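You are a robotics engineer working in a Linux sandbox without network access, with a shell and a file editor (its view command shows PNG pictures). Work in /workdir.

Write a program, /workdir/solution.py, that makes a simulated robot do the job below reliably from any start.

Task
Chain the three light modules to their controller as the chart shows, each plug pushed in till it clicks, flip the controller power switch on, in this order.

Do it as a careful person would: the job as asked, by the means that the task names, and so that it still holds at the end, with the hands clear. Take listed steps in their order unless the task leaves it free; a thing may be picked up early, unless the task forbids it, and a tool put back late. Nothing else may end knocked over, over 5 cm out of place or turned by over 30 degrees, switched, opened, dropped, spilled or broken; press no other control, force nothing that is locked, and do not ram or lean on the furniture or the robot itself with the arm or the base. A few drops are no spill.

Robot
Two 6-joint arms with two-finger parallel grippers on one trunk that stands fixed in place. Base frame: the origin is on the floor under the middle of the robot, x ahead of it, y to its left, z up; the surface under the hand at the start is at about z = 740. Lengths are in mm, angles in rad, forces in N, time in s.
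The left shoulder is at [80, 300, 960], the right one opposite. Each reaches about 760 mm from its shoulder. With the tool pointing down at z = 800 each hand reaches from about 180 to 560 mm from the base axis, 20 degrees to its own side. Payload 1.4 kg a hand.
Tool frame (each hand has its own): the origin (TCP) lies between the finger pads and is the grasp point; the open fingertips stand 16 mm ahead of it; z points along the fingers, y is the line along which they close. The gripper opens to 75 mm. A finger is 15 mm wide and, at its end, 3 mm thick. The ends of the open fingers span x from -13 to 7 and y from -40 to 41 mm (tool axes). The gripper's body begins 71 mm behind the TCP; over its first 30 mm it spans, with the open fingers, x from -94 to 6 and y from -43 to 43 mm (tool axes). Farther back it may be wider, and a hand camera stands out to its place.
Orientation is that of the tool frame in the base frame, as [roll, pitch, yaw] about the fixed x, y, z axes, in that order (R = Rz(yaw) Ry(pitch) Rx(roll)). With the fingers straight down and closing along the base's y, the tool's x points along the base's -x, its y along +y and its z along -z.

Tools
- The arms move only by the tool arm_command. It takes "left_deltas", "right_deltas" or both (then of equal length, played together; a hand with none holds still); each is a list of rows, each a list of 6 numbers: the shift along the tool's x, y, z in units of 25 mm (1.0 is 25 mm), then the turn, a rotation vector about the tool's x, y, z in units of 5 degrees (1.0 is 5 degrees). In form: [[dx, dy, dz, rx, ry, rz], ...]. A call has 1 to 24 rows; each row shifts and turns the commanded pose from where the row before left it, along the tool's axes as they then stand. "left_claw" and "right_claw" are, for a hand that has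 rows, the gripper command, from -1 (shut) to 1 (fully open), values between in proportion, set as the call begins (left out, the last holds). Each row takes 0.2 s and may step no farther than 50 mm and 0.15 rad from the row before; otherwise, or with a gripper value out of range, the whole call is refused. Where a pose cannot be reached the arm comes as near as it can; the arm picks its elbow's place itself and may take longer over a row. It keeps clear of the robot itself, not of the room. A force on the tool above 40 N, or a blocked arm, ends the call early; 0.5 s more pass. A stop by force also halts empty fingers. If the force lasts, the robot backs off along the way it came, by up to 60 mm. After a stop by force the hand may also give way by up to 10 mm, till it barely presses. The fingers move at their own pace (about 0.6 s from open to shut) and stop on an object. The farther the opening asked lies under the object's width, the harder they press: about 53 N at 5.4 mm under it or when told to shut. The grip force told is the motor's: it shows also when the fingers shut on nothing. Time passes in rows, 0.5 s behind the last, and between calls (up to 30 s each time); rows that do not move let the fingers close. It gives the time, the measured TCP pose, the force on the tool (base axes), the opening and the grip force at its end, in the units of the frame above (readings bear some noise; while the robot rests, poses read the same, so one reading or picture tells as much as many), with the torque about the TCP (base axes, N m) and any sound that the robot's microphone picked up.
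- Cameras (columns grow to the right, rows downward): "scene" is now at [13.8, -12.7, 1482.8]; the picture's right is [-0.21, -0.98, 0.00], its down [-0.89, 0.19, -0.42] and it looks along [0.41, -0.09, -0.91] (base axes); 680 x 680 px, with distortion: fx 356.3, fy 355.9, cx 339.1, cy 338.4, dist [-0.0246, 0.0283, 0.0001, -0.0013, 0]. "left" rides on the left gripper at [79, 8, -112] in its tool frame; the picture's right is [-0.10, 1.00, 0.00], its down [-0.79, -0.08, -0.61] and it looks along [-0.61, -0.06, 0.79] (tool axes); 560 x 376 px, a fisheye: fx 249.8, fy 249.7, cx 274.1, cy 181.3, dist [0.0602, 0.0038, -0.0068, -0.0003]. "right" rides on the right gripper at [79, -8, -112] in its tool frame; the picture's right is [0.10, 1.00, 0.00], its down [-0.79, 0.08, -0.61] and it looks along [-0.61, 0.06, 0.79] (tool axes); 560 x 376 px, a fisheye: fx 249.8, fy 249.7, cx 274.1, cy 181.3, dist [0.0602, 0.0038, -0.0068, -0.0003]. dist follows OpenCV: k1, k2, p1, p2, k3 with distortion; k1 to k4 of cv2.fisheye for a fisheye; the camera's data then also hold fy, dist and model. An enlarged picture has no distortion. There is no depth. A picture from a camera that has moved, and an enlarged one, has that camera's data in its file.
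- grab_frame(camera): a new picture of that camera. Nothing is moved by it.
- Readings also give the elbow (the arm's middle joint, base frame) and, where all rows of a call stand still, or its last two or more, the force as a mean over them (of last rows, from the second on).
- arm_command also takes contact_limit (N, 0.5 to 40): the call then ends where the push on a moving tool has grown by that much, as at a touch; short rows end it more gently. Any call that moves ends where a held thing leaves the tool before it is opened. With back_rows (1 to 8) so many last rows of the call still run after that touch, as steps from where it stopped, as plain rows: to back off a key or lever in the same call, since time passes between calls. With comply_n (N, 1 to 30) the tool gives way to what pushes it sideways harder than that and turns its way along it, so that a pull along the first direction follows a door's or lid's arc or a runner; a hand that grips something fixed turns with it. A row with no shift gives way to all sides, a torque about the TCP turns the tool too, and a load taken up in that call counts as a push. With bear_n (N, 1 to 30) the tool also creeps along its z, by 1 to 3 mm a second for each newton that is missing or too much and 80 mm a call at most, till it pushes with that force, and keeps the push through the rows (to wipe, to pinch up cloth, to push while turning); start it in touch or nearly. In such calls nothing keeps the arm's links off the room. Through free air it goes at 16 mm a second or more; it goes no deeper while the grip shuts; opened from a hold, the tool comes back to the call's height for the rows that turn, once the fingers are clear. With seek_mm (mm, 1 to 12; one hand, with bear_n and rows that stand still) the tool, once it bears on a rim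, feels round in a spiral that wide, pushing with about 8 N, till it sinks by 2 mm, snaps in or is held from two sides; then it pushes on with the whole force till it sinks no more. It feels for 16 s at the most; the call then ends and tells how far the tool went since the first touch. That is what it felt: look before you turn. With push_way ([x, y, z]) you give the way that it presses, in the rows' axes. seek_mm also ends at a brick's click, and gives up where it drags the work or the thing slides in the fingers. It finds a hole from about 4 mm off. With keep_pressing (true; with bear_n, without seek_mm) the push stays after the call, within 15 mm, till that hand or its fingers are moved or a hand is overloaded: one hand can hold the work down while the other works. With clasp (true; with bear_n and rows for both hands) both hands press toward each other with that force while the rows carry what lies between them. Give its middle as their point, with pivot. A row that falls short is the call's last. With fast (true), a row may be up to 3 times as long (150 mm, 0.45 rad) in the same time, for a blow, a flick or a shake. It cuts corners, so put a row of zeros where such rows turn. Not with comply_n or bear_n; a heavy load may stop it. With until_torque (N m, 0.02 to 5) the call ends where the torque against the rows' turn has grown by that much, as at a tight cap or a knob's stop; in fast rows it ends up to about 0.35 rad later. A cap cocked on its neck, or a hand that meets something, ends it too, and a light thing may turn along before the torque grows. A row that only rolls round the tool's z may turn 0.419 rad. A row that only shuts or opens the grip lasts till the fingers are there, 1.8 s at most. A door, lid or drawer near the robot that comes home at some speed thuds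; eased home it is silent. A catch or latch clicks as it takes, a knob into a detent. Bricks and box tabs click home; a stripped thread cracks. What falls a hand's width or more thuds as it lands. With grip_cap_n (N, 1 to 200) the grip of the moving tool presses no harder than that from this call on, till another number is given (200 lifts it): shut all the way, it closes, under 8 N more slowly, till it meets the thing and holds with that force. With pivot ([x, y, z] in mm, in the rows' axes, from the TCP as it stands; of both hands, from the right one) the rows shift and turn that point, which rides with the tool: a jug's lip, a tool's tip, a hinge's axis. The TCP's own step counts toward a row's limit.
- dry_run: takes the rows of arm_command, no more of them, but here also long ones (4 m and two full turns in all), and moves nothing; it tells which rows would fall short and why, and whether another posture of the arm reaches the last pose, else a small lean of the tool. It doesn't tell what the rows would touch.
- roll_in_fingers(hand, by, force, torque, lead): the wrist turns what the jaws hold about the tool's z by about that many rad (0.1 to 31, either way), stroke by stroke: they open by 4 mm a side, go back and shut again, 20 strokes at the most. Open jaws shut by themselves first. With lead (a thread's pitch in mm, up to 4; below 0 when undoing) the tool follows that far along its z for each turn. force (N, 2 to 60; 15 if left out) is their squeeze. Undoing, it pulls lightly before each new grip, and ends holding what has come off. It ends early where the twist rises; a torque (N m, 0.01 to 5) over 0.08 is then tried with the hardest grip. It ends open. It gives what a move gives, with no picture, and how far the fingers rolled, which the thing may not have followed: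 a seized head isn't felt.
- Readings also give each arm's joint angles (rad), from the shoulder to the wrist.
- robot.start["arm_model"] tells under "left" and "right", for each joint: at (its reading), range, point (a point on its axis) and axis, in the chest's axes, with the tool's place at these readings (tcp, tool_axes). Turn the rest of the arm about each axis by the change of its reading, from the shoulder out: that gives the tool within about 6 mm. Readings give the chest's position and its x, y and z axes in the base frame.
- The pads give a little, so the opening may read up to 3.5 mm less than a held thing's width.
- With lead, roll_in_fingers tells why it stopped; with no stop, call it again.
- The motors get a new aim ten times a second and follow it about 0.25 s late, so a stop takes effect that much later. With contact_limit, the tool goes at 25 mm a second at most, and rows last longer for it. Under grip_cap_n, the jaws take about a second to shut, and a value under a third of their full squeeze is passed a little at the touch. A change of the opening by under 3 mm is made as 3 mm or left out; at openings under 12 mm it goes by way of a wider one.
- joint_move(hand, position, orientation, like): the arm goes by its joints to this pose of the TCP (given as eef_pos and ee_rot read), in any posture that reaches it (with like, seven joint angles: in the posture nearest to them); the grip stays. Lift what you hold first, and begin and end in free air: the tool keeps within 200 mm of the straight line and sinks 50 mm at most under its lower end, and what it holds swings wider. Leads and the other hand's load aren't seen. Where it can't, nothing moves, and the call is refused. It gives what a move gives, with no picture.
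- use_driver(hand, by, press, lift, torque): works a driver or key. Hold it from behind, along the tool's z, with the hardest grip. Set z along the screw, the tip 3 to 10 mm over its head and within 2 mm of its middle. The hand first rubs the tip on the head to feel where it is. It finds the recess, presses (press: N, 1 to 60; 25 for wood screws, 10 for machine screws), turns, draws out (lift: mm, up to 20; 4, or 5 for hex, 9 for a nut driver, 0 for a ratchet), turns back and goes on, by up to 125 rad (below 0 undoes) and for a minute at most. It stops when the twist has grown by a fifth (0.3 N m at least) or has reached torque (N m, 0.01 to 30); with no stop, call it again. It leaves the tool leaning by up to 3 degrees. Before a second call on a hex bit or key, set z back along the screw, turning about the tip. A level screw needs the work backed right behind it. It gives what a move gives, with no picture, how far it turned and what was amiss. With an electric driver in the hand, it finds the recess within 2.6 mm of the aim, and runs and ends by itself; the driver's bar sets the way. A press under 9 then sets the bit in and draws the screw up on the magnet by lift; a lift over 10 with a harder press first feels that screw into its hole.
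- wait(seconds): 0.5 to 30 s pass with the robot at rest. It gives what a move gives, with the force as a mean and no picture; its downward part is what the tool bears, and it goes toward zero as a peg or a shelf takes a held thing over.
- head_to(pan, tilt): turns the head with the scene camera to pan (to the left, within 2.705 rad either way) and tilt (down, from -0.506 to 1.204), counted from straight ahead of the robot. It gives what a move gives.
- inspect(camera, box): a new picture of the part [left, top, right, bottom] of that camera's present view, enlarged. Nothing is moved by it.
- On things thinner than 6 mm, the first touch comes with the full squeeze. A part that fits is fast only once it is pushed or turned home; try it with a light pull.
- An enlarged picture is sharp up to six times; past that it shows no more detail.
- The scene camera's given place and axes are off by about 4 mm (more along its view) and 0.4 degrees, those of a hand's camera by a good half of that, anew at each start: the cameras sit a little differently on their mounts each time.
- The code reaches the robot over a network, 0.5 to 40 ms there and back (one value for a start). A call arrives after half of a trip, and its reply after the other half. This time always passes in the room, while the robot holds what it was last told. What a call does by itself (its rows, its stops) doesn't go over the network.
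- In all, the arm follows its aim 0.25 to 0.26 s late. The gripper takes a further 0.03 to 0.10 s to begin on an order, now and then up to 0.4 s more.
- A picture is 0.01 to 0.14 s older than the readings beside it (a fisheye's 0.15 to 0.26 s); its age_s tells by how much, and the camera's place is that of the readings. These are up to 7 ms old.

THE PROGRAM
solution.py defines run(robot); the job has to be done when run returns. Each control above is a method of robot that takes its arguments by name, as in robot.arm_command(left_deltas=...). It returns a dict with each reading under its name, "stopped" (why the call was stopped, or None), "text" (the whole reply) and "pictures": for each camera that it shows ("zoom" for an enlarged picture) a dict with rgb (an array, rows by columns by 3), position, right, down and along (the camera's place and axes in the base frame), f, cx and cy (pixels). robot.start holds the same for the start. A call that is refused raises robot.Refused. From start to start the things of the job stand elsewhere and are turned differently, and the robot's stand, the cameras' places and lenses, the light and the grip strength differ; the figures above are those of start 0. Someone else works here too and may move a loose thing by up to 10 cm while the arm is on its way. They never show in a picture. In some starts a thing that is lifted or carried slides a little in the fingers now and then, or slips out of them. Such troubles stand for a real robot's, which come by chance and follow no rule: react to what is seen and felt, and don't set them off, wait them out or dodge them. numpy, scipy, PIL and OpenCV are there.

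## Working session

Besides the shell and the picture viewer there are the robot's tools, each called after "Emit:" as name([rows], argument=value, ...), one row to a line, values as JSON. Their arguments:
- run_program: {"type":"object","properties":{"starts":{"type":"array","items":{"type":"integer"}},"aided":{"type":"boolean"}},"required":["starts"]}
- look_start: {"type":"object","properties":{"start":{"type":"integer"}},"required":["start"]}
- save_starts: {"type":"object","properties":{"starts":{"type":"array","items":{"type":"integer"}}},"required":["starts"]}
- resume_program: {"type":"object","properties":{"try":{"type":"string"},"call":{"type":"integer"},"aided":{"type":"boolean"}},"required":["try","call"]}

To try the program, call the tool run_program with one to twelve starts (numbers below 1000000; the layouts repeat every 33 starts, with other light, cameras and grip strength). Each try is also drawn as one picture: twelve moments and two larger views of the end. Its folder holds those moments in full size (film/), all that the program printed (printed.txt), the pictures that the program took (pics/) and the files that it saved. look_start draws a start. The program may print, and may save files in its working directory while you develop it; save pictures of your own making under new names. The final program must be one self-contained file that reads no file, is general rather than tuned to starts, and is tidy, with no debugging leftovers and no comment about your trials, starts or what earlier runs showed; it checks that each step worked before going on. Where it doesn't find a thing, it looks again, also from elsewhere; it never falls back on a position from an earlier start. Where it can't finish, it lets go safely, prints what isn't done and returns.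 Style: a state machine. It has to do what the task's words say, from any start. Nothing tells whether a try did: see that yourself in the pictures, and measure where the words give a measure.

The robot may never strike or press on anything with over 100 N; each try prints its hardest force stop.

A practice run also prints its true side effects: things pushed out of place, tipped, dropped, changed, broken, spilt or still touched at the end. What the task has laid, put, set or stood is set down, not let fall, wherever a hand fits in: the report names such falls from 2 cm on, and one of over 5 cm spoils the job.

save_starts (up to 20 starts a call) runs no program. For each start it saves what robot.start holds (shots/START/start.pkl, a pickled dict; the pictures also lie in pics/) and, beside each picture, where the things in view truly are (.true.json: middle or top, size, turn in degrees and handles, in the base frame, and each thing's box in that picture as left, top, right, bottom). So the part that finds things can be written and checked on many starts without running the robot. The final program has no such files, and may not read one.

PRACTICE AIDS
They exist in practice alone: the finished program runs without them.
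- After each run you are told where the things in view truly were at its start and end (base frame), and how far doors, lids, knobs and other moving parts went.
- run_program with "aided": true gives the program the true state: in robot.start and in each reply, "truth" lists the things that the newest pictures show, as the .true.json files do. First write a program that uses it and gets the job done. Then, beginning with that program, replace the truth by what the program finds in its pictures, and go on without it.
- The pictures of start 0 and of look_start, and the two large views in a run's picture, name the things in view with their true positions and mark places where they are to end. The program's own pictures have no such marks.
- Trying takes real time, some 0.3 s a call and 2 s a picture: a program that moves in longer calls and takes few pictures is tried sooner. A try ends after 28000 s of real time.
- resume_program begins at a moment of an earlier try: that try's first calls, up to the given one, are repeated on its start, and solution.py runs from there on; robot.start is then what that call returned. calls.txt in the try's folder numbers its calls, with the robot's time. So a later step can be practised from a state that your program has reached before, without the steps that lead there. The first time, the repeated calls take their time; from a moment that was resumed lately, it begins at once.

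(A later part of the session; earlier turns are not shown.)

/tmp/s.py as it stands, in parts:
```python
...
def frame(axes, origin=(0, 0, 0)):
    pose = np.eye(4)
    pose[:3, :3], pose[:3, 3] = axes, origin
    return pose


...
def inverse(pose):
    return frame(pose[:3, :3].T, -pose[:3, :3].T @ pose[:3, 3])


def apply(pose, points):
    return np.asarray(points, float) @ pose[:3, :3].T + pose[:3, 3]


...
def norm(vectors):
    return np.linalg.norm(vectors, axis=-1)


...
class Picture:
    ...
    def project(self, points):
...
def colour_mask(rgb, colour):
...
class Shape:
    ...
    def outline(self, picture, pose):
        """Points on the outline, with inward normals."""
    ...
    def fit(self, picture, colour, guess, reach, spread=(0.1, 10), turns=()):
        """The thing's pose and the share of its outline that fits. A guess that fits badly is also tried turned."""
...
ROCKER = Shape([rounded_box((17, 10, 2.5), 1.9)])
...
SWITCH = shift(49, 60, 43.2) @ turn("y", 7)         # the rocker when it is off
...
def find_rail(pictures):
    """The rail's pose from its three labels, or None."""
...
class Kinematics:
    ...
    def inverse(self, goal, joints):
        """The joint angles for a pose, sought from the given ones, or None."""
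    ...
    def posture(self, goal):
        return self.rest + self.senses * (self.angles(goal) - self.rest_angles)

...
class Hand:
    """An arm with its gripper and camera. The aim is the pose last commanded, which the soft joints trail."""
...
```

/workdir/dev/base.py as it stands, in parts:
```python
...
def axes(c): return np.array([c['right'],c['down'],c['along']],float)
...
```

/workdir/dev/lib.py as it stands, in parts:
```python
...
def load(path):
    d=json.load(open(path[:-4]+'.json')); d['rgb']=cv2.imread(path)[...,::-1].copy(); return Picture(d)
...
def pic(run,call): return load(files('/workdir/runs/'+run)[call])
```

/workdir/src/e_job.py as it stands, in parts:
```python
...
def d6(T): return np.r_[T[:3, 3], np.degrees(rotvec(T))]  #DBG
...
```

Emit:
run_program(starts=[376,374,393,378,380,384,394,362,363,365,370,387])

```text
start 376: the program ran to its end; ended at 965 s after 645 calls; force stops 0; side effects: none; picture: runs/057_start376/film.png
truly, at the start (base frame, mm): yellow patch lead middle [329.0, -143.0, 744.0]; yellow plug middle [353.0, -39.0, 747.0], turned -36.0 degrees; yellow plug middle [403.0, -87.0, 747.0], turned -21.0 degrees; blue patch lead middle [358.0, -229.0, 744.0]; blue plug middle [417.0, -321.0, 747.0], turned -175.0 degrees; blue plug middle [315.0, -322.0, 747.0], turned -173.0 degrees; red patch lead middle [413.0, 2.0, 749.0]; red plug middle [364.0, 47.0, 747.0], turned 16.0 degrees; red plug middle [460.0, 74.0, 747.0], turned 16.0 degrees; controller power switch middle [555.0, 170.0, 819.0], turned to -7.0 degrees (shut -7.0, open 7.0)
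truly, at the end (base frame, mm): yellow patch lead middle [401.0, 52.0, 761.0]; yellow plug middle [492.0, 110.0, 776.0], turned -90.0 degrees; yellow plug middle [492.0, -5.0, 776.0], turned -90.0 degrees; blue patch lead middle [401.0, -149.0, 759.0]; blue plug middle [492.0, -95.0, 775.0], turned -90.0 degrees; blue plug middle [492.0, -205.0, 776.0], turned -90.0 degrees; red patch lead middle [436.0, -332.0, 776.0]; red plug middle [492.0, -295.0, 776.0], turned -90.0 degrees; red plug middle [492.0, -405.0, 775.0], turned -90.0 degrees; controller power switch middle [555.0, 170.0, 819.0], turned to 7.0 degrees (shut -7.0, open 7.0)
truly, parts that move: controller power switch turns from -7 (shut) to 7 (open) degrees: -7 at the start, -7 to 7 on the way, 7 at the end
pick: the plug does not lie latch up
pick: the plug does not lie latch up
pick: the plug does not lie latch up
pick: the plug does not lie latch up
pick: the plug does not lie latch up

start 374: the program ran to its end; ended at 642 s after 508 calls; force stops 1, the hardest at 40 N; side effects: none; picture: runs/057_start374/film.png
truly, at the start (base frame, mm): yellow patch lead middle [370.0, -114.0, 743.0]; yellow plug middle [333.0, -15.0, 747.0], turned -7.0 degrees; yellow plug middle [432.0, -27.0, 747.0], turned -7.0 degrees; blue patch lead middle [437.0, -258.0, 743.0]; blue plug middle [448.0, -364.0, 747.0], turned 158.0 degrees; blue plug middle [355.0, -325.0, 747.0], turned 158.0 degrees; red patch lead middle [381.0, 39.0, 743.0]; red plug middle [323.0, 132.0, 747.0], turned -1.0 degrees; red plug middle [423.0, 131.0, 747.0], turned -1.0 degrees; controller power switch middle [555.0, 170.0, 819.0], turned to -7.0 degrees (shut -7.0, open 7.0)
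truly, at the end (base frame, mm): yellow patch lead middle [401.0, 53.0, 760.0]; yellow plug middle [491.0, 110.0, 775.0], turned -91.0 degrees; yellow plug middle [492.0, -5.0, 776.0], turned -90.0 degrees; blue patch lead middle [401.0, -150.0, 759.0]; blue plug middle [492.0, -95.0, 776.0], turned -90.0 degrees; blue plug middle [492.0, -205.0, 775.0], turned -89.0 degrees; red patch lead middle [401.0, -360.0, 760.0]; red plug middle [491.0, -295.0, 775.0], turned -89.0 degrees; red plug middle [492.0, -405.0, 776.0], turned -89.0 degrees; controller power switch middle [555.0, 170.0, 819.0], turned to 7.0 degrees (shut -7.0, open 7.0)
truly, parts that move: controller power switch turns from -7 (shut) to 7 (open) degrees: -7 at the start, -7 to 7 on the way, 7 at the end
align: the plug did not find its socket
switch: the switch does not flip

start 393: the program ran to its end; ended at 577 s after 414 calls; force stops 1, the hardest at 40 N; side effects: none; picture: runs/057_start393/film.png
truly, at the start (base frame, mm): yellow patch lead middle [408.0, -200.0, 743.0]; yellow plug middle [334.0, -123.0, 747.0], turned 16.0 degrees; yellow plug middle [430.0, -96.0, 747.0], turned 16.0 degrees; blue patch lead middle [424.0, -447.0, 743.0]; blue plug middle [425.0, -553.0, 747.0], turned 152.0 degrees; blue plug middle [336.0, -506.0, 747.0], turned 152.0 degrees; red patch lead middle [405.0, 133.0, 743.0]; red plug middle [375.0, 234.0, 747.0], turned -11.0 degrees; red plug middle [473.0, 215.0, 747.0], turned -11.0 degrees; controller power switch middle [555.0, 120.0, 819.0], turned to -7.0 degrees (shut -7.0, open 7.0)
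truly, at the end (base frame, mm): yellow patch lead middle [401.0, 3.0, 761.0]; yellow plug middle [492.0, 60.0, 776.0], turned -91.0 degrees; yellow plug middle [492.0, -55.0, 776.0], turned -90.0 degrees; blue patch lead middle [400.0, -200.0, 761.0]; blue plug middle [492.0, -145.0, 776.0], turned -90.0 degrees; blue plug middle [492.0, -255.0, 776.0], turned -90.0 degrees; red patch lead middle [401.0, -400.0, 761.0]; red plug middle [492.0, -345.0, 776.0], turned -90.0 degrees; red plug middle [492.0, -455.0, 776.0], turned -89.0 degrees; controller power switch middle [555.0, 120.0, 819.0], turned to 7.0 degrees (shut -7.0, open 7.0)
truly, parts that move: controller power switch turns from -7 (shut) to 7 (open) degrees: -7 at the start, -7 to 7 on the way, 7 at the end

start 378: the program ran to its end; ended at 498 s after 373 calls; force stops 2, the hardest at 40 N; side effects: none; picture: runs/057_start378/film.png
truly, at the start (base frame, mm): yellow patch lead middle [369.0, -181.0, 744.0]; yellow plug middle [337.0, -80.0, 747.0], turned -10.0 degrees; yellow plug middle [436.0, -98.0, 747.0], turned -11.0 degrees; blue patch lead middle [392.0, -266.0, 744.0]; blue plug middle [427.0, -366.0, 747.0], turned 172.0 degrees; blue plug middle [328.0, -352.0, 747.0], turned 171.0 degrees; red patch lead middle [441.0, 15.0, 743.0]; red plug middle [379.0, 101.0, 747.0], turned 8.0 degrees; red plug middle [478.0, 115.0, 747.0], turned 8.0 degrees; controller power switch middle [555.0, 170.0, 819.0], turned to -7.0 degrees (shut -7.0, open 7.0); wiring chart middle [811.0, -122.0, 873.0], turned -88.0 degrees
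truly, at the end (base frame, mm): yellow patch lead middle [401.0, 52.0, 760.0]; yellow plug middle [492.0, 110.0, 776.0], turned -90.0 degrees; yellow plug middle [492.0, -5.0, 776.0], turned -90.0 degrees; blue patch lead middle [401.0, -150.0, 761.0]; blue plug middle [492.0, -95.0, 776.0], turned -90.0 degrees; blue plug middle [492.0, -205.0, 776.0], turned -90.0 degrees; red patch lead middle [401.0, -351.0, 758.0]; red plug middle [492.0, -295.0, 775.0], turned -90.0 degrees; red plug middle [492.0, -405.0, 776.0], turned -90.0 degrees; controller power switch middle [555.0, 170.0, 819.0], turned to 7.0 degrees (shut -7.0, open 7.0)
truly, parts that move: controller power switch turns from -7 (shut) to 7 (open) degrees: -7 at the start, -7 to 7 on the way, 7 at the end

start 380: the program ran to its end; ended at 498 s after 356 calls; force stops 0; side effects: none; picture: runs/057_start380/film.png
truly, at the start (base frame, mm): yellow patch lead middle [396.0, -158.0, 745.0]; yellow plug middle [356.0, -61.0, 747.0], turned -8.0 degrees; yellow plug middle [458.0, -69.0, 747.0], turned -6.0 degrees; blue patch lead middle [383.0, -196.0, 745.0]; blue plug middle [454.0, -273.0, 747.0], turned -164.0 degrees; blue plug middle [369.0, -298.0, 747.0], turned -159.0 degrees; red patch lead middle [367.0, 29.0, 743.0]; red plug middle [324.0, 126.0, 747.0], turned -5.0 degrees; red plug middle [424.0, 118.0, 747.0], turned -5.0 degrees; controller power switch middle [555.0, 220.0, 819.0], turned to -7.0 degrees (shut -7.0, open 7.0); wiring chart middle [817.0, -146.0, 873.0], turned -92.0 degrees
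truly, at the end (base frame, mm): yellow patch lead middle [401.0, 102.0, 761.0]; yellow plug middle [492.0, 160.0, 776.0], turned -90.0 degrees; yellow plug middle [492.0, 45.0, 776.0], turned -90.0 degrees; blue patch lead middle [401.0, -101.0, 759.0]; blue plug middle [492.0, -45.0, 776.0], turned -90.0 degrees; blue plug middle [492.0, -155.0, 776.0], turned -90.0 degrees; red patch lead middle [401.0, -300.0, 760.0]; red plug middle [492.0, -245.0, 776.0], turned -90.0 degrees; red plug middle [492.0, -355.0, 776.0], turned -90.0 degrees; controller power switch middle [555.0, 220.0, 819.0], turned to 7.0 degrees (shut -7.0, open 7.0)
truly, parts that move: controller power switch turns from -7 (shut) to 7 (open) degrees: -7 at the start, -7 to 7 on the way, 7 at the end

start 384: the program ran to its end; ended at 632 s after 446 calls; force stops 0; side effects: none; picture: runs/057_start384/film.png
truly, at the start (base frame, mm): yellow patch lead middle [476.0, -207.0, 745.0]; yellow plug middle [447.0, -114.0, 748.0], turned -14.0 degrees; yellow plug middle [527.0, -114.0, 747.0], turned -2.0 degrees; blue patch lead middle [392.0, -251.0, 744.0]; blue plug middle [445.0, -328.0, 748.0], turned -180.0 degrees; blue plug middle [379.0, -355.0, 747.0], turned -158.0 degrees; red patch lead middle [445.0, 0.0, 743.0]; red plug middle [417.0, 103.0, 747.0], turned -13.0 degrees; red plug middle [515.0, 80.0, 747.0], turned -13.0 degrees; controller power switch middle [605.0, 170.0, 819.0], turned to -7.0 degrees (shut -7.0, open 7.0)
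truly, at the end (base frame, mm): yellow patch lead middle [451.0, 52.0, 760.0]; yellow plug middle [542.0, 110.0, 776.0], turned -90.0 degrees; yellow plug middle [542.0, -5.0, 775.0], turned -90.0 degrees; blue patch lead middle [451.0, -150.0, 760.0]; blue plug middle [542.0, -95.0, 776.0], turned -90.0 degrees; blue plug middle [542.0, -205.0, 776.0], turned -90.0 degrees; red patch lead middle [451.0, -350.0, 760.0]; red plug middle [542.0, -295.0, 776.0], turned -90.0 degrees; red plug middle [542.0, -405.0, 776.0], turned -90.0 degrees; controller power switch middle [605.0, 170.0, 819.0], turned to 7.0 degrees (shut -7.0, open 7.0)
truly, parts that move: controller power switch turns from -7 (shut) to 7 (open) degrees: -7 at the start, -7 to 7 on the way, 7 at the end
pick: the plug does not lie latch up
push: the plug does not click

start 394: the program ran to its end; ended at 545 s after 383 calls; force stops 3, the hardest at 40 N; side effects: none; picture: runs/057_start394/film.png
truly, at the start (base frame, mm): yellow patch lead middle [446.0, -207.0, 744.0]; yellow plug middle [379.0, -125.0, 748.0], turned 11.0 degrees; yellow plug middle [478.0, -105.0, 747.0], turned 10.0 degrees; blue patch lead middle [426.0, -216.0, 744.0]; blue plug middle [482.0, -307.0, 748.0], turned -176.0 degrees; blue plug middle [382.0, -312.0, 747.0], turned -176.0 degrees; red patch lead middle [463.0, 145.0, 743.0]; red plug middle [421.0, 243.0, 747.0], turned -5.0 degrees; red plug middle [521.0, 234.0, 747.0], turned -5.0 degrees; controller power switch middle [605.0, 170.0, 819.0], turned to -7.0 degrees (shut -7.0, open 7.0)
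truly, at the end (base frame, mm): yellow patch lead middle [451.0, 53.0, 762.0]; yellow plug middle [542.0, 110.0, 776.0], turned -92.0 degrees; yellow plug middle [542.0, -5.0, 776.0], turned -89.0 degrees; blue patch lead middle [451.0, -151.0, 761.0]; blue plug middle [542.0, -95.0, 776.0], turned -90.0 degrees; blue plug middle [542.0, -205.0, 776.0], turned -89.0 degrees; red patch lead middle [451.0, -350.0, 761.0]; red plug middle [542.0, -295.0, 776.0], turned -90.0 degrees; red plug middle [542.0, -405.0, 776.0], turned -90.0 degrees; controller power switch middle [605.0, 170.0, 819.0], turned to 7.0 degrees (shut -7.0, open 7.0)
truly, parts that move: controller power switch turns from -7 (shut) to 7 (open) degrees: -7 at the start, -7 to 7 on the way, 7 at the end

start 362: the program ran to its end; ended at 527 s after 362 calls; force stops 1, the hardest at 40 N; side effects: none; picture: runs/057_start362/film.png
truly, at the start (base frame, mm): yellow patch lead middle [458.0, -182.0, 743.0]; yellow plug middle [414.0, -85.0, 747.0], turned -4.0 degrees; yellow plug middle [514.0, -92.0, 747.0], turned -4.0 degrees; blue patch lead middle [427.0, -267.0, 745.0]; blue plug middle [504.0, -340.0, 747.0], turned -162.0 degrees; blue plug middle [409.0, -371.0, 747.0], turned -161.0 degrees; red patch lead middle [480.0, 153.0, 743.0]; red plug middle [408.0, 230.0, 747.0], turned 15.0 degrees; red plug middle [504.0, 256.0, 747.0], turned 15.0 degrees; controller power switch middle [605.0, 170.0, 819.0], turned to -7.0 degrees (shut -7.0, open 7.0)
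truly, at the end (base frame, mm): yellow patch lead middle [451.0, 52.0, 760.0]; yellow plug middle [542.0, 110.0, 776.0], turned -90.0 degrees; yellow plug middle [542.0, -5.0, 775.0], turned -89.0 degrees; blue patch lead middle [450.0, -151.0, 759.0]; blue plug middle [542.0, -95.0, 776.0], turned -89.0 degrees; blue plug middle [542.0, -205.0, 775.0], turned -90.0 degrees; red patch lead middle [451.0, -350.0, 760.0]; red plug middle [542.0, -295.0, 775.0], turned -90.0 degrees; red plug middle [542.0, -405.0, 776.0], turned -90.0 degrees; controller power switch middle [605.0, 170.0, 819.0], turned to 7.0 degrees (shut -7.0, open 7.0)
truly, parts that move: controller power switch turns from -7 (shut) to 7 (open) degrees: -7 at the start, -7 to 7 on the way, 7 at the end

start 363: the program ran to its end; ended at 444 s after 334 calls; force stops 0; side effects: none; picture: runs/057_start363/film.png
truly, at the start (base frame, mm): yellow patch lead middle [371.0, -136.0, 743.0]; yellow plug middle [326.0, -40.0, 747.0], turned -3.0 degrees; yellow plug middle [426.0, -45.0, 747.0], turned -3.0 degrees; blue patch lead middle [409.0, -346.0, 743.0]; blue plug middle [426.0, -451.0, 747.0], turned 161.0 degrees; blue plug middle [331.0, -418.0, 747.0], turned 161.0 degrees; red patch lead middle [336.0, 43.0, 743.0]; red plug middle [335.0, 149.0, 747.0], turned -27.0 degrees; red plug middle [423.0, 103.0, 747.0], turned -27.0 degrees; controller power switch middle [555.0, 220.0, 819.0], turned to -7.0 degrees (shut -7.0, open 7.0); wiring chart middle [758.0, -177.0, 873.0], turned -87.0 degrees
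truly, at the end (base frame, mm): yellow patch lead middle [401.0, 102.0, 760.0]; yellow plug middle [492.0, 160.0, 776.0], turned -89.0 degrees; yellow plug middle [492.0, 45.0, 776.0], turned -90.0 degrees; blue patch lead middle [401.0, -100.0, 760.0]; blue plug middle [492.0, -45.0, 776.0], turned -90.0 degrees; blue plug middle [492.0, -155.0, 776.0], turned -90.0 degrees; red patch lead middle [400.0, -300.0, 760.0]; red plug middle [491.0, -245.0, 775.0], turned -90.0 degrees; red plug middle [492.0, -355.0, 776.0], turned -90.0 degrees; controller power switch middle [555.0, 220.0, 819.0], turned to 7.0 degrees (shut -7.0, open 7.0)
truly, parts that move: controller power switch turns from -7 (shut) to 7 (open) degrees: -7 at the start, -7 to 7 on the way, 7 at the end

start 365: the program ran to its end; ended at 487 s after 351 calls; force stops 0; side effects: none; picture: runs/057_start365/film.png
truly, at the start (base frame, mm): yellow patch lead middle [373.0, -218.0, 743.0]; yellow plug middle [346.0, -113.0, 747.0], turned -13.0 degrees; yellow plug middle [445.0, -140.0, 747.0], turned -14.0 degrees; blue patch lead middle [404.0, -253.0, 746.0]; blue plug middle [454.0, -352.0, 747.0], turned 179.0 degrees; blue plug middle [336.0, -339.0, 747.0], turned 170.0 degrees; red patch lead middle [394.0, 57.0, 743.0]; red plug middle [339.0, 148.0, 747.0], turned 3.0 degrees; red plug middle [439.0, 153.0, 747.0], turned 3.0 degrees; controller power switch middle [555.0, 170.0, 819.0], turned to -7.0 degrees (shut -7.0, open 7.0); wiring chart middle [788.0, -101.0, 873.0], turned -95.0 degrees
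truly, at the end (base frame, mm): yellow patch lead middle [401.0, 52.0, 760.0]; yellow plug middle [492.0, 110.0, 776.0], turned -90.0 degrees; yellow plug middle [492.0, -5.0, 776.0], turned -90.0 degrees; blue patch lead middle [401.0, -150.0, 760.0]; blue plug middle [492.0, -95.0, 775.0], turned -90.0 degrees; blue plug middle [492.0, -205.0, 776.0], turned -90.0 degrees; red patch lead middle [401.0, -350.0, 761.0]; red plug middle [492.0, -295.0, 776.0], turned -90.0 degrees; red plug middle [492.0, -405.0, 776.0], turned -90.0 degrees; controller power switch middle [555.0, 170.0, 819.0], turned to 7.0 degrees (shut -7.0, open 7.0)
truly, parts that move: controller power switch turns from -7 (shut) to 7 (open) degrees: -7 at the start, -7 to 7 on the way, 7 at the end

start 370: the program ran to its end; ended at 498 s after 356 calls; force stops 0; side effects: none; picture: runs/057_start370/film.png
truly, at the start (base frame, mm): yellow patch lead middle [359.0, -55.0, 743.0]; yellow plug middle [329.0, 47.0, 747.0], turned -12.0 degrees; yellow plug middle [427.0, 26.0, 747.0], turned -12.0 degrees; blue patch lead middle [419.0, -300.0, 743.0]; blue plug middle [414.0, -406.0, 747.0], turned 150.0 degrees; blue plug middle [328.0, -355.0, 747.0], turned 150.0 degrees; red patch lead middle [449.0, 139.0, 743.0]; red plug middle [367.0, 207.0, 747.0], turned 23.0 degrees; red plug middle [460.0, 245.0, 747.0], turned 23.0 degrees; controller power switch middle [555.0, 220.0, 819.0], turned to -7.0 degrees (shut -7.0, open 7.0); wiring chart middle [786.0, -180.0, 873.0], turned -100.0 degrees
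truly, at the end (base frame, mm): yellow patch lead middle [401.0, 103.0, 759.0]; yellow plug middle [492.0, 160.0, 776.0], turned -90.0 degrees; yellow plug middle [492.0, 45.0, 775.0], turned -90.0 degrees; blue patch lead middle [401.0, -100.0, 760.0]; blue plug middle [492.0, -45.0, 776.0], turned -90.0 degrees; blue plug middle [492.0, -155.0, 776.0], turned -90.0 degrees; red patch lead middle [400.0, -299.0, 760.0]; red plug middle [492.0, -245.0, 776.0], turned -90.0 degrees; red plug middle [491.0, -355.0, 775.0], turned -90.0 degrees; controller power switch middle [555.0, 220.0, 819.0], turned to 7.0 degrees (shut -7.0, open 7.0)
truly, parts that move: controller power switch turns from -7 (shut) to 7 (open) degrees: -7 at the start, -7 to 7 on the way, 7 at the end

start 387: the program ran to its end; ended at 483 s after 351 calls; force stops 0; side effects: none; picture: runs/057_start387/film.png
truly, at the start (base frame, mm): yellow patch lead middle [470.0, -146.0, 743.0]; yellow plug middle [380.0, -89.0, 747.0], turned 29.0 degrees; yellow plug middle [467.0, -40.0, 747.0], turned 29.0 degrees; blue patch lead middle [470.0, -366.0, 743.0]; blue plug middle [459.0, -471.0, 747.0], turned 146.0 degrees; blue plug middle [376.0, -415.0, 747.0], turned 146.0 degrees; red patch lead middle [476.0, 99.0, 743.0]; red plug middle [400.0, 173.0, 747.0], turned 18.0 degrees; red plug middle [495.0, 204.0, 747.0], turned 18.0 degrees; controller power switch middle [605.0, 170.0, 819.0], turned to -7.0 degrees (shut -7.0, open 7.0)
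truly, at the end (base frame, mm): yellow patch lead middle [451.0, 52.0, 761.0]; yellow plug middle [542.0, 110.0, 776.0], turned -90.0 degrees; yellow plug middle [542.0, -5.0, 776.0], turned -90.0 degrees; blue patch lead middle [451.0, -150.0, 762.0]; blue plug middle [542.0, -95.0, 776.0], turned -90.0 degrees; blue plug middle [542.0, -205.0, 776.0], turned -90.0 degrees; red patch lead middle [451.0, -350.0, 760.0]; red plug middle [542.0, -295.0, 776.0], turned -90.0 degrees; red plug middle [542.0, -405.0, 775.0], turned -90.0 degrees; controller power switch middle [605.0, 170.0, 819.0], turned to 7.0 degrees (shut -7.0, open 7.0)
truly, parts that move: controller power switch turns from -7 (shut) to 7 (open) degrees: -7 at the start, -7 to 7 on the way, 7 at the end
```

```bash
cd /workdir && ls runs/057_start374 | head; tail -n 75 runs/057_start374/calls.txt | cut -c1-220
```

```text
calls.txt
film
film.png
pics
printed.txt
solution.py
434 540.8 s inspect
435 543.0 s arm_command
436 546.3 s arm_command
437 548.1 s arm_command
438 548.1 s inspect
439 549.8 s arm_command
440 549.9 s inspect
441 551.6 s arm_command
442 551.7 s inspect
443 553.4 s arm_command
444 556.8 s arm_command
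445 558.5 s arm_command
446 558.5 s inspect
447 560.3 s arm_command
448 560.3 s inspect
449 562.0 s arm_command
450 562.1 s inspect
451 563.9 s arm_command
452 567.4 s arm_command
453 569.1 s arm_command
454 569.1 s inspect
455 570.9 s arm_command
456 570.9 s inspect
457 572.7 s arm_command
458 572.7 s inspect
459 574.5 s arm_command
460 577.8 s arm_command
461 579.5 s arm_command
462 579.6 s inspect
463 581.3 s arm_command
464 581.4 s inspect
465 583.1 s arm_command
466 583.1 s inspect
467 584.7 s arm_command
468 586.9 s arm_command
469 588.6 s arm_command
470 588.6 s inspect
471 590.0 s arm_command
472 591.9 s arm_command
473 596.6 s arm_command
474 598.1 s head_to
475 598.1 s grab_frame
476 598.1 s inspect
477 598.2 s inspect
478 598.2 s inspect
479 598.6 s inspect
480 598.6 s inspect
481 598.7 s inspect
482 603.6 s arm_command
483 605.9 s arm_command
484 605.9 s inspect
485 608.1 s arm_command
486 608.1 s inspect
487 610.5 s arm_command
488 613.8 s arm_command
489 615.5 s arm_command
490 615.6 s inspect
491 617.7 s arm_command
492 617.8 s inspect
493 619.5 s arm_command
494 619.6 s inspect
495 621.2 s arm_command
496 624.5 s arm_command
497 626.2 s arm_command
498 626.2 s inspect
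499 628.4 s arm_command
500 628.4 s inspect
501 630.2 s arm_command
502 630.2 s inspect
503 631.8 s arm_command
504 634.1 s arm_command
505 635.9 s arm_command
506 635.9 s inspect
507 637.2 s arm_command
508 642.0 s arm_command
```

```bash
cd /workdir && cat dev/pic.py dev/lib.py dev/ftop.py; cat dev/tail.py
```

```text
"""python3 dev/pic.py run cols scale call... -> v/m.png"""
import sys,glob,os
def files(run):
    calls=[int(l.split()[0]) for l in open(run+'/calls.txt') if 'inspect' in l]
    fs=sorted(glob.glob(run+'/pics/*_zoom.png'),key=lambda f:int(os.path.basename(f).split('_')[0]))
    return dict(zip(calls[len(calls)-len(fs):],fs))
if __name__=='__main__':
    from mont import mont
    run='/workdir/runs/'+sys.argv[1]; F=files(run)
    mont([F[int(c)] for c in sys.argv[4:]],'/workdir/v/m.png',int(sys.argv[2]),float(sys.argv[3]))
import glob,pickle,time,json,sys,os
for f in sorted(glob.glob('/workdir/src/[a-z]_*.py')): exec(compile(open(f).read(),f,'exec'))
np.set_printoptions(precision=1,suppress=True,linewidth=200)
def load(path):
    d=json.load(open(path[:-4]+'.json')); d['rgb']=cv2.imread(path)[...,::-1].copy(); return Picture(d)
exec(open('/workdir/dev/tail.py').read())
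from pic import files
def state(run,call,name='*'):
    f=sorted(glob.glob(f'/workdir/runs/{run}/st_{call:03d}_{name}.pkl'))[0]
    return unflat(pickle.loads(zlib.decompress(open(f,'rb').read())),{'robot':None})[0]
def pic(run,call): return load(files('/workdir/runs/'+run)[call])
"""python3 ftop.py RUN y0 y1 scale call.. : top views of a final-build run (first call of each survey) -> v/m.png"""
exec(open('/workdir/dev/lib.py').read())
run=sys.argv[1]; y0,y1,sc=int(sys.argv[2]),int(sys.argv[3]),float(sys.argv[4])
rail=find_rail([pic(run,c) for c in (5,6,7)]); bench=rail@shift(z=BENCH_Z); ims=[]
for c in map(int,sys.argv[5:]):
    P=[pic(run,c+i) for i in range(3)]
    v=TopView(P,bench@shift(z=PLUG_Z),(-270,30),(y0,y1)); im=cv2.resize(v.rgb[::-1,::-1],None,fx=sc,fy=sc,interpolation=cv2.INTER_CUBIC).copy()
    cv2.putText(im,str(c),(5,25),0,.8,(0,0,0),2); ims.append(im)
    v=TopView(P,bench@shift(z=PLUG_Z),(-270,0),(-850,350)); print(c,{k[0]:np.round(Lead(v,k).plugs).astype(int).tolist() for k in COLOURS})
n=max(1,1400//ims[0].shape[1]); ims+=[ims[0]*0]*(-len(ims)%n)
cv2.imwrite('/workdir/v/m.png',np.vstack([np.hstack(ims[i:i+n]) for i in range(0,len(ims),n)])[...,::-1])


TOPS = []
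import pickle, zlib, io, base64
class Counter:
    def __init__(s, r): s.r, s.calls, s.start, s.Refused = r, 0, r.start, r.Refused
    def __getattr__(s, n):
        def f(**k):
            s.calls += 1
            return getattr(s.r, n)(**k)
        return f
def flat(o, memo):
    """objects -> plain data"""
    if isinstance(o, Counter): return ('@robot',)
    if isinstance(o, np.ndarray) and o.dtype == np.uint8 and o.size > 9999: return ('@img', o.shape)
    if isinstance(o, State): return ('@state', o.name)
    if isinstance(o, itertools.cycle): return ('@cycle',)
    if type(o).__name__ in globals() and hasattr(o, '__dict__'):
        if id(o) in memo: return ('@ref', id(o))
        memo[id(o)] = 1
        return ('@obj', id(o), type(o).__name__, flat(o.__dict__, memo))
    if isinstance(o, dict): return ('@dict', [(flat(k, memo), flat(v, memo)) for k, v in o.items() if k != 'truth'])
    if isinstance(o, list): return [flat(v, memo) for v in o]
    if isinstance(o, tuple): return ('@tuple', [flat(v, memo) for v in o])
    return o
def unflat(o, memo):
    if isinstance(o, list): return [unflat(v, memo) for v in o]
    if not isinstance(o, tuple): return o
    k = o[0]
    if k == '@robot': return memo['robot']
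    if k == '@img': return np.zeros(o[1], np.uint8)
    if k == '@state': return State[o[1]]
    if k == '@cycle': return itertools.cycle(VIEWPOINTS)
    if k == '@ref': return memo[o[1]]
    if k == '@dict': return {unflat(a, memo): unflat(b, memo) for a, b in o[1]}
    if k == '@tuple': return tuple(unflat(o[1], memo))
    memo[o[1]] = x = object.__new__(globals()[o[2]]); x.__dict__.update(unflat(o[3], memo)); return x
def dump(job, state):
    if state.name in 'SURVEY SWITCH RECOVER ORIENT': print(state.name, job.robot.calls)
    open('st_%03d_%s.pkl' % (job.robot.calls, state.name), 'wb').write(zlib.compress(pickle.dumps(flat([job, state], {}))))
RESUME = None
def experiment(job): job.work()
def run(robot):
    robot = Counter(robot)
    try:
        if RESUME:
            robot.calls = RESUME[0]
            job, state = unflat(pickle.loads(zlib.decompress(base64.b64decode(RESUME[1]))), {'robot': robot}); job.resumed = state
        else: job = Job(robot)
        experiment(job)
    except Exception:
        import traceback; print('CRASH', traceback.format_exc())
    print(' ' * 3000)
```

```bash
cd /workdir/dev && cat ../runs/057_start374/printed.txt; sed -n 420,436p ../runs/057_start374/calls.txt; python3 pic.py 057_start374 5 0.4 431 438 440 442 446 448 450 454 456 458 462 464 466 470 484 486 490 492 494 498 500 502 506 2>&1 | tail -3
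```

```text
align: the plug did not find its socket
switch: the switch does not flip
420 523.6 s arm_command
421 523.6 s inspect
422 523.7 s inspect
423 524.7 s arm_command
424 526.0 s arm_command
425 527.9 s arm_command
426 531.5 s arm_command
427 531.5 s inspect
428 531.5 s inspect
429 531.6 s inspect
430 536.5 s arm_command
431 538.8 s arm_command
432 538.8 s inspect
433 540.8 s arm_command
434 540.8 s inspect
435 543.0 s arm_command
436 546.3 s arm_command
    mont([F[int(c)] for c in sys.argv[4:]],'/workdir/v/m.png',int(sys.argv[2]),float(sys.argv[3]))
          ~^^^^^^^^
KeyError: 431
```

```bash
cd /workdir/dev && python3 pic.py 057_start374 6 0.36 432 434 438 440 442 446 448 450 454 456 458 462 464 466 470 484 486 490 492 494 498 500 502 506 2>&1 | tail -3
```

```text
(no output)
```

View /workdir/v/m.png

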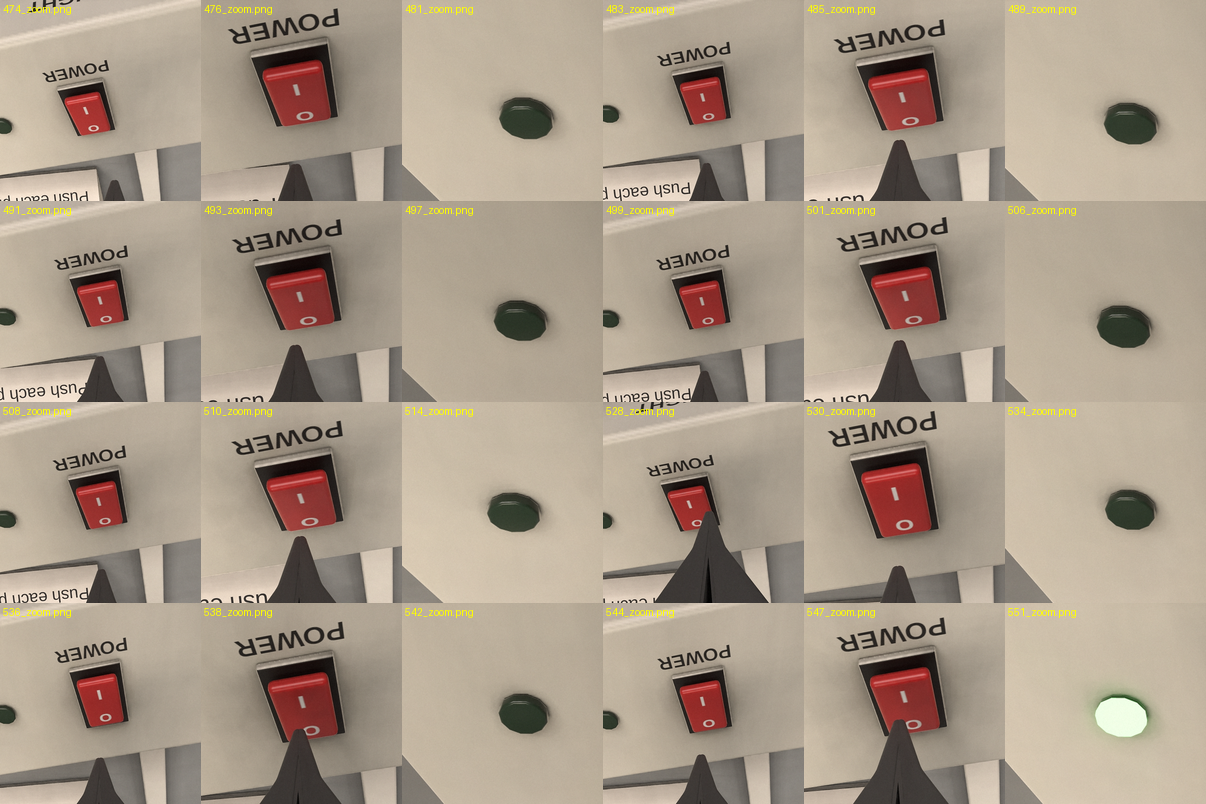

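```bash
cd /workdir/dev && cat > s1.py <<'EOF'
exec(open('/workdir/dev/lib.py').read())
run='057_start374'
rail=find_rail([pic(run,c) for c in (5,6,7)])
print(rail[:3,3], (rail@SWITCH)[:3,3])
for seq in ([432,434,440,442,448,450,456,458,464,466],[484,486,492,494,500,502]):
    rocker=rail@SWITCH
    ims=[]
    for i,c in enumerate(seq):
        p=pic(run,c)
        rocker,share=ROCKER.fit(p,'red',rocker,(25,10)[i%2],(0.05,10))
        print(c,d6(inverse(rail@SWITCH)@rocker),round(share,2),'cam',p.place, 'dist %.1f'%norm(p.place-rocker[:3,3]))
        im=p.rgb.copy()
        pts,_=ROCKER.outline(p,rocker)
        for u,v in p.project(apply(rocker,pts)): cv2.circle(im,(int(u),int(v)),1,(0,255,0),-1)
        ims.append(im)
    cv2.imwrite('/workdir/v/m%d.png'%seq[0],np.hstack([ims[0],ims[1],ims[-1]])[...,::-1])
a=cv2.imread('/workdir/v/m432.png');b=cv2.imread('/workdir/v/m484.png')
cv2.imwrite('/workdir/v/m.png',np.vstack([a,b]))
EOF
python3 s1.py
```

```text
[507.2 111.4 782.6] [556.2 171.3 825.9]
432 [ 13.7 -10.2  -3.5  -2.5  -1.    4.6] 1.0 cam [428.1 183.5 945.4] dist 189.7
434 [ 10.8 -10.7  -4.5  -2.6  -0.9   4.6] 1.0 cam [438.6 166.9 919.8] dist 162.2
440 [ 11.6 -10.5  -5.3  -2.5  -0.9   4.5] 1.0 cam [434.4 168.2 934.6] dist 176.0
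442 [10.7 -9.9 -4.8 -2.5 -0.9  4.5] 1.0 cam [434.3 167.6 913.3] dist 161.8
448 [11.7 -9.7 -4.9 -2.5 -0.8  4.6] 1.0 cam [431.3 169.7 933. ] dist 177.2
450 [10.8 -9.1 -4.7 -2.5 -0.8  4.6] 1.0 cam [432.4 169.3 916. ] dist 165.1
456 [12.  -9.  -4.6 -2.5 -0.9  4.7] 1.0 cam [436.7 169.9 936.5] dist 175.5
458 [11.  -7.8 -5.  -2.5 -0.9  4.8] 1.0 cam [437.6 169.5 912.2] dist 158.8
464 [12.2 -8.1 -5.  -2.5 -0.9  4.9] 1.0 cam [436.2 171.6 935.5] dist 175.6
466 [11.3 -7.9 -4.7 -2.5 -0.9  4.8] 1.0 cam [434.3 171.5 912.1] dist 161.7
484 [12.7 -7.5 -7.1 -1.4 -1.1  4.9] 0.8 cam [432.3 183.9 945.9] dist 188.0
486 [10.8 -9.9 -6.5 -1.9 -0.9  4.8] 1.0 cam [445.6 170.7 937.6] dist 170.0
492 [10.6 -9.7 -9.3 -1.7 -0.9  4.9] 1.0 cam [446.8 167.8 948.4] dist 178.5
494 [10.5 -9.  -6.8 -1.9 -1.   4.8] 0.92 cam [444.2 168.6 924.9] dist 162.1
500 [11.4 -9.  -6.4 -1.8 -1.   4.9] 1.0 cam [443.6 169.4 947.6] dist 178.8
502 [10.7 -8.4 -6.2 -1.9 -0.9  4.9] 0.91 cam [441.  170.  925.6] dist 164.9
```

View /workdir/v/m.png

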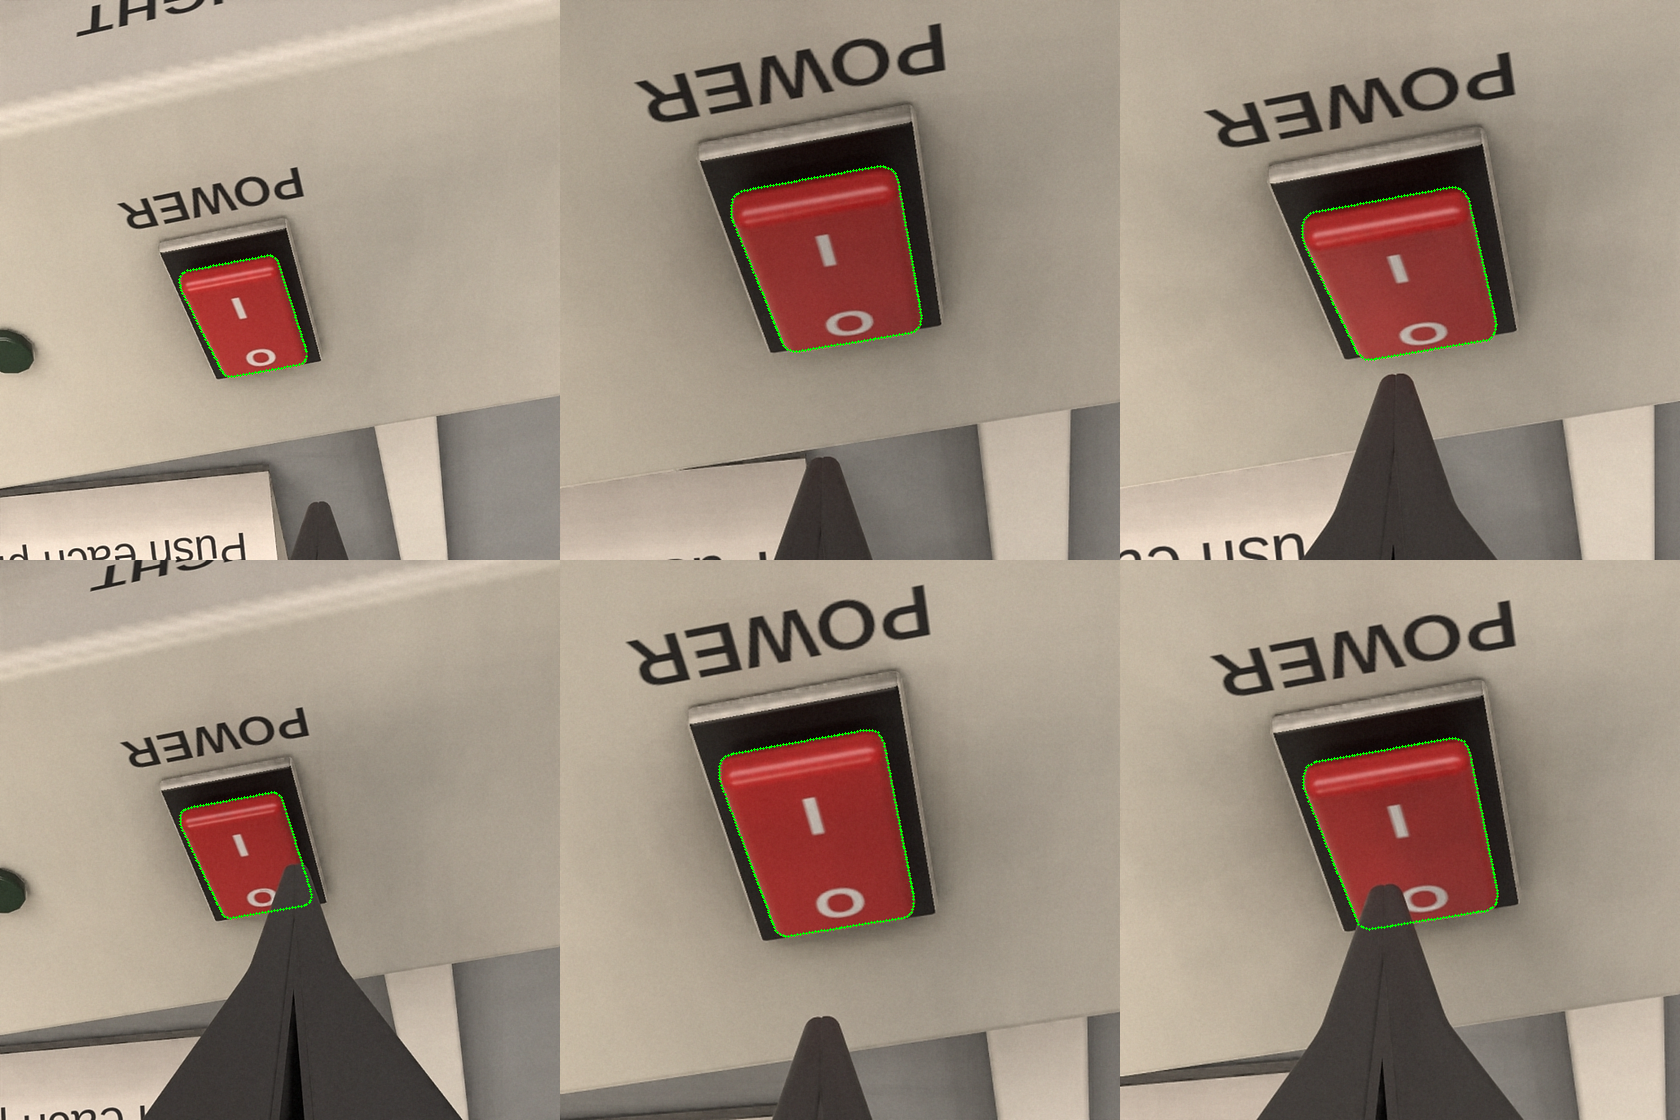

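```bash
cd /workdir/dev && cat > s2.py <<'EOF'
exec(open('/workdir/dev/lib.py').read())
run=sys.argv[1]
rail=find_rail([pic(run,c) for c in (5,6,7)])
S=pickle.load(open('/workdir/shots/341/start.pkl','rb'))
class R: start=S
H={s:Hand(R,s) for s in ('left','right')}
h=H['left']
def toolpose(p):
    C=frame(p.axes.T,p.place); c=frame(h.camera.axes.T,h.camera.place); return C@inverse(c)
rocker=rail@SWITCH
for i,c in enumerate(map(int,sys.argv[2:])):
    p=pic(run,c)
    if colour_mask(p.rgb,'red').mean()>0.01: rocker,share=ROCKER.fit(p,'red',rocker,25,(0.05,10))
    T=toolpose(p)
    print(c,'tip in rocker',apply(inverse(rocker),apply(T,[6,0,16])),'lean %.1f'%np.degrees(np.arctan2(T[0,2],-T[2,2])),'T',T[:3,3],'q',np.round(h.arm.posture(T),2).tolist())
print(h.arm.low.round(2).tolist(),h.arm.high.round(2).tolist())
EOF
python3 s2.py 057_start374 432 434 438 440 442 446 448 450 454 456 458 462 464 466 470 484 486 490 492 494 498 500 502 506
```

```text
432 tip in rocker [-17.5  14.4  49. ] lean 29.4 T [553.2 176.2 887.6] q [0.27, 0.67, 1.33, 0.64, 1.7, 0.24]
434 tip in rocker [-2.9 -2.3 24.8] lean 29.3 T [563.6 159.2 862. ] q [0.29, 0.76, 1.29, 0.6, 1.71, 0.26]
438 tip in rocker [-9.5  2.  36.3] lean 28.8 T [558.1 163.4 874. ] q [0.29, 0.73, 1.29, 0.65, 1.72, 0.27]
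440 tip in rocker [-10.3  -0.2  37.6] lean 28.4 T [558.5 161.4 874.6] q [0.3, 0.74, 1.27, 0.66, 1.72, 0.26]
442 tip in rocker [-7.6 -1.3 15.3] lean 28.1 T [558.1 160.1 852.8] q [0.3, 0.76, 1.31, 0.6, 1.71, 0.26]
446 tip in rocker [-9.7  1.5 38.1] lean 28.4 T [558.1 163.6 875.5] q [0.29, 0.73, 1.27, 0.66, 1.72, 0.26]
448 tip in rocker [-14.3  -1.1  33.6] lean 27.7 T [554.5 160.9 871.5] q [0.29, 0.73, 1.28, 0.66, 1.7, 0.26]
450 tip in rocker [-9.8 -1.8 18.4] lean 28.4 T [556.4 160.5 856.2] q [0.29, 0.74, 1.33, 0.59, 1.7, 0.26]
454 tip in rocker [-12.9   1.2  35.5] lean 28.7 T [554.7 163.9 873.4] q [0.29, 0.71, 1.31, 0.63, 1.71, 0.26]
456 tip in rocker [-8.8 -1.3 39. ] lean 28.4 T [560.7 162.  876.5] q [0.29, 0.74, 1.25, 0.67, 1.71, 0.25]
458 tip in rocker [-4.8 -2.8 14.4] lean 28.0 T [561.2 161.  851.5] q [0.29, 0.77, 1.29, 0.6, 1.7, 0.25]
462 tip in rocker [-7.8 -1.2 38.8] lean 28.5 T [560.5 163.4 875.9] q [0.29, 0.74, 1.26, 0.66, 1.7, 0.25]
464 tip in rocker [-9.4 -0.9 38.2] lean 28.3 T [560.1 163.2 875.4] q [0.29, 0.74, 1.26, 0.67, 1.7, 0.25]
466 tip in rocker [-8.2 -0.3 13.9] lean 28.1 T [558.  163.1 851.5] q [0.29, 0.76, 1.32, 0.59, 1.7, 0.25]
470 tip in rocker [-16.3   1.9  21.2] lean 25.6 T [551.3 164.6 859.6] q [0.29, 0.76, 1.27, 0.68, 1.71, 0.25]
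484 tip in rocker [-30.4  14.7  23.5] lean 15.9 T [540.4 176.3 860.5] q [0.26, 0.88, 1.03, 0.97, 1.65, 0.23]
486 tip in rocker [-7.2  0.2 27.6] lean 21.5 T [561.6 162.  863.4] q [0.28, 0.88, 1.03, 0.86, 1.66, 0.26]
490 tip in rocker [-22.5   5.9  24.1] lean 17.5 T [546.7 165.9 861.3] q [0.28, 0.89, 1.01, 0.95, 1.67, 0.26]
492 tip in rocker [-9.1 -1.4 37.8] lean 20.0 T [560.8 160.5 871. ] q [0.28, 0.91, 0.94, 0.96, 1.67, 0.26]
494 tip in rocker [-9.5 -0.4 11.1] lean 19.7 T [557.8 161.3 847. ] q [0.28, 0.91, 1.03, 0.87, 1.67, 0.26]
498 tip in rocker [-21.7   4.5  31. ] lean 18.2 T [547.8 165.7 867.9] q [0.28, 0.88, 1.0, 0.96, 1.67, 0.26]
500 tip in rocker [-12.9  -1.2  34.1] lean 20.1 T [557.7 161.1 870.5] q [0.28, 0.89, 0.98, 0.93, 1.66, 0.26]
502 tip in rocker [-12.7  -0.5  11.4] lean 20.0 T [554.9 161.7 848.2] q [0.28, 0.89, 1.07, 0.85, 1.66, 0.26]
506 tip in rocker [-22.8   2.2  25.1] lean 18.3 T [546.5 163.9 862.8] q [0.28, 0.87, 1.04, 0.93, 1.66, 0.26]
[-2.58, -1.54, 0.52, -1.54, 0.03, -2.06] [3.02, 2.06, 3.05, 1.54, 3.11, 2.06]
```

```bash
cd /workdir/runs && for d in 040_* 042_* ; do echo "$d: $(grep -E 'rocker|press|touch' $d/printed.txt | grep -E 'press|touch' | sed 's/| #[0-9]* op[0-9.-]*//' | tr -s ' ' | tr '\n' ';' | cut -c1-260) lean $(grep rocker $d/printed.txt | head -1 | awk '{print $2}')"; done
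python3 - <<'EOF'
import glob
for d in sorted(glob.glob('/workdir/runs/04[35]_*')+glob.glob('/workdir/runs/057_*')):
    L=[l.split()[-1] for l in open(d+'/calls.txt')]
    s=''.join('i' if x=='inspect' else 'a' for x in L)
    k=s.rfind('iii'); print(d[-12:], s[k+3:].count('i')/3, end=' | ')
EOF
```

```text
040_start238:  touch ; press 10 heard: click; lean 20
040_start241:  touch ; press 10 heard: click; lean 20
040_start243:  touch ; press 10 heard: click; lean 20
040_start245:  touch ; press 10 heard: click; lean 20
040_start247:  touch ; press 10 heard: click; lean 20
040_start249:  touch ; press 10 ; touch ; press 18 heard: click; lean 20
040_start251:  touch ; press 10 heard: click; lean 20
040_start253:  touch ; press 10 heard: click; lean 20
040_start256:  touch ; press 10 ; touch ; press 18 heard: click; lean 20
040_start258:  touch ; press 10 heard: click; lean 20
042_start266:  touch ; press 10 ; touch ; press 18 heard: click; lean 20
042_start268:  touch ; press 10 ; touch ; press 18 heard: click; lean 28
042_start269:  touch ; press 10 heard: click; lean 28
042_start273:  touch ; press 10 heard: click; lean 20
042_start275:  touch ; press 10 ; touch ; press 18 heard: click; lean 20
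042_start277:  touch ; press 10 ; touch ; press 18 heard: click; lean 20
042_start279:  touch ; press 10 heard: click; lean 20
042_start281:  touch ; press 10 heard: click; lean 20
042_start285:  touch ; press 10 ; touch ; press 18 heard: click; lean 36
042_start295:  touch ; press 10 heard: click; lean 36
043_start297 1.0 | 043_start298 1.0 | 043_start300 2.0 | 043_start303 1.0 | 043_start316 1.0 | 043_start320 1.0 | 043_start321 2.0 | 043_start323 1.0 | 043_start325 1.0 | 043_start326 1.0 | 043_start327 0.3333333333333333 | 043_start329 1.0 | 045_start331 2.0 | 045_start332 2.0 | 045_start334 1.0 | 045_start337 2.0 | 045_start339 1.0 | 045_start341 0.0 | 045_start343 1.0 | 045_start345 1.0 | 045_start347 3.0 | 045_start351 2.0 | 045_start360 1.0 | 045_start361 1.0 | 057_start362 1.0 | 057_start363 1.0 | 057_start365 1.0 | 057_start370 1.0 | 057_start374 3.0 | 057_start376 2.0 | 057_start378 1.0 | 057_start380 1.0 | 057_start384 2.0 | 057_start387 1.0 | 057_start393 1.0 | 057_start394 2.0 | 
```

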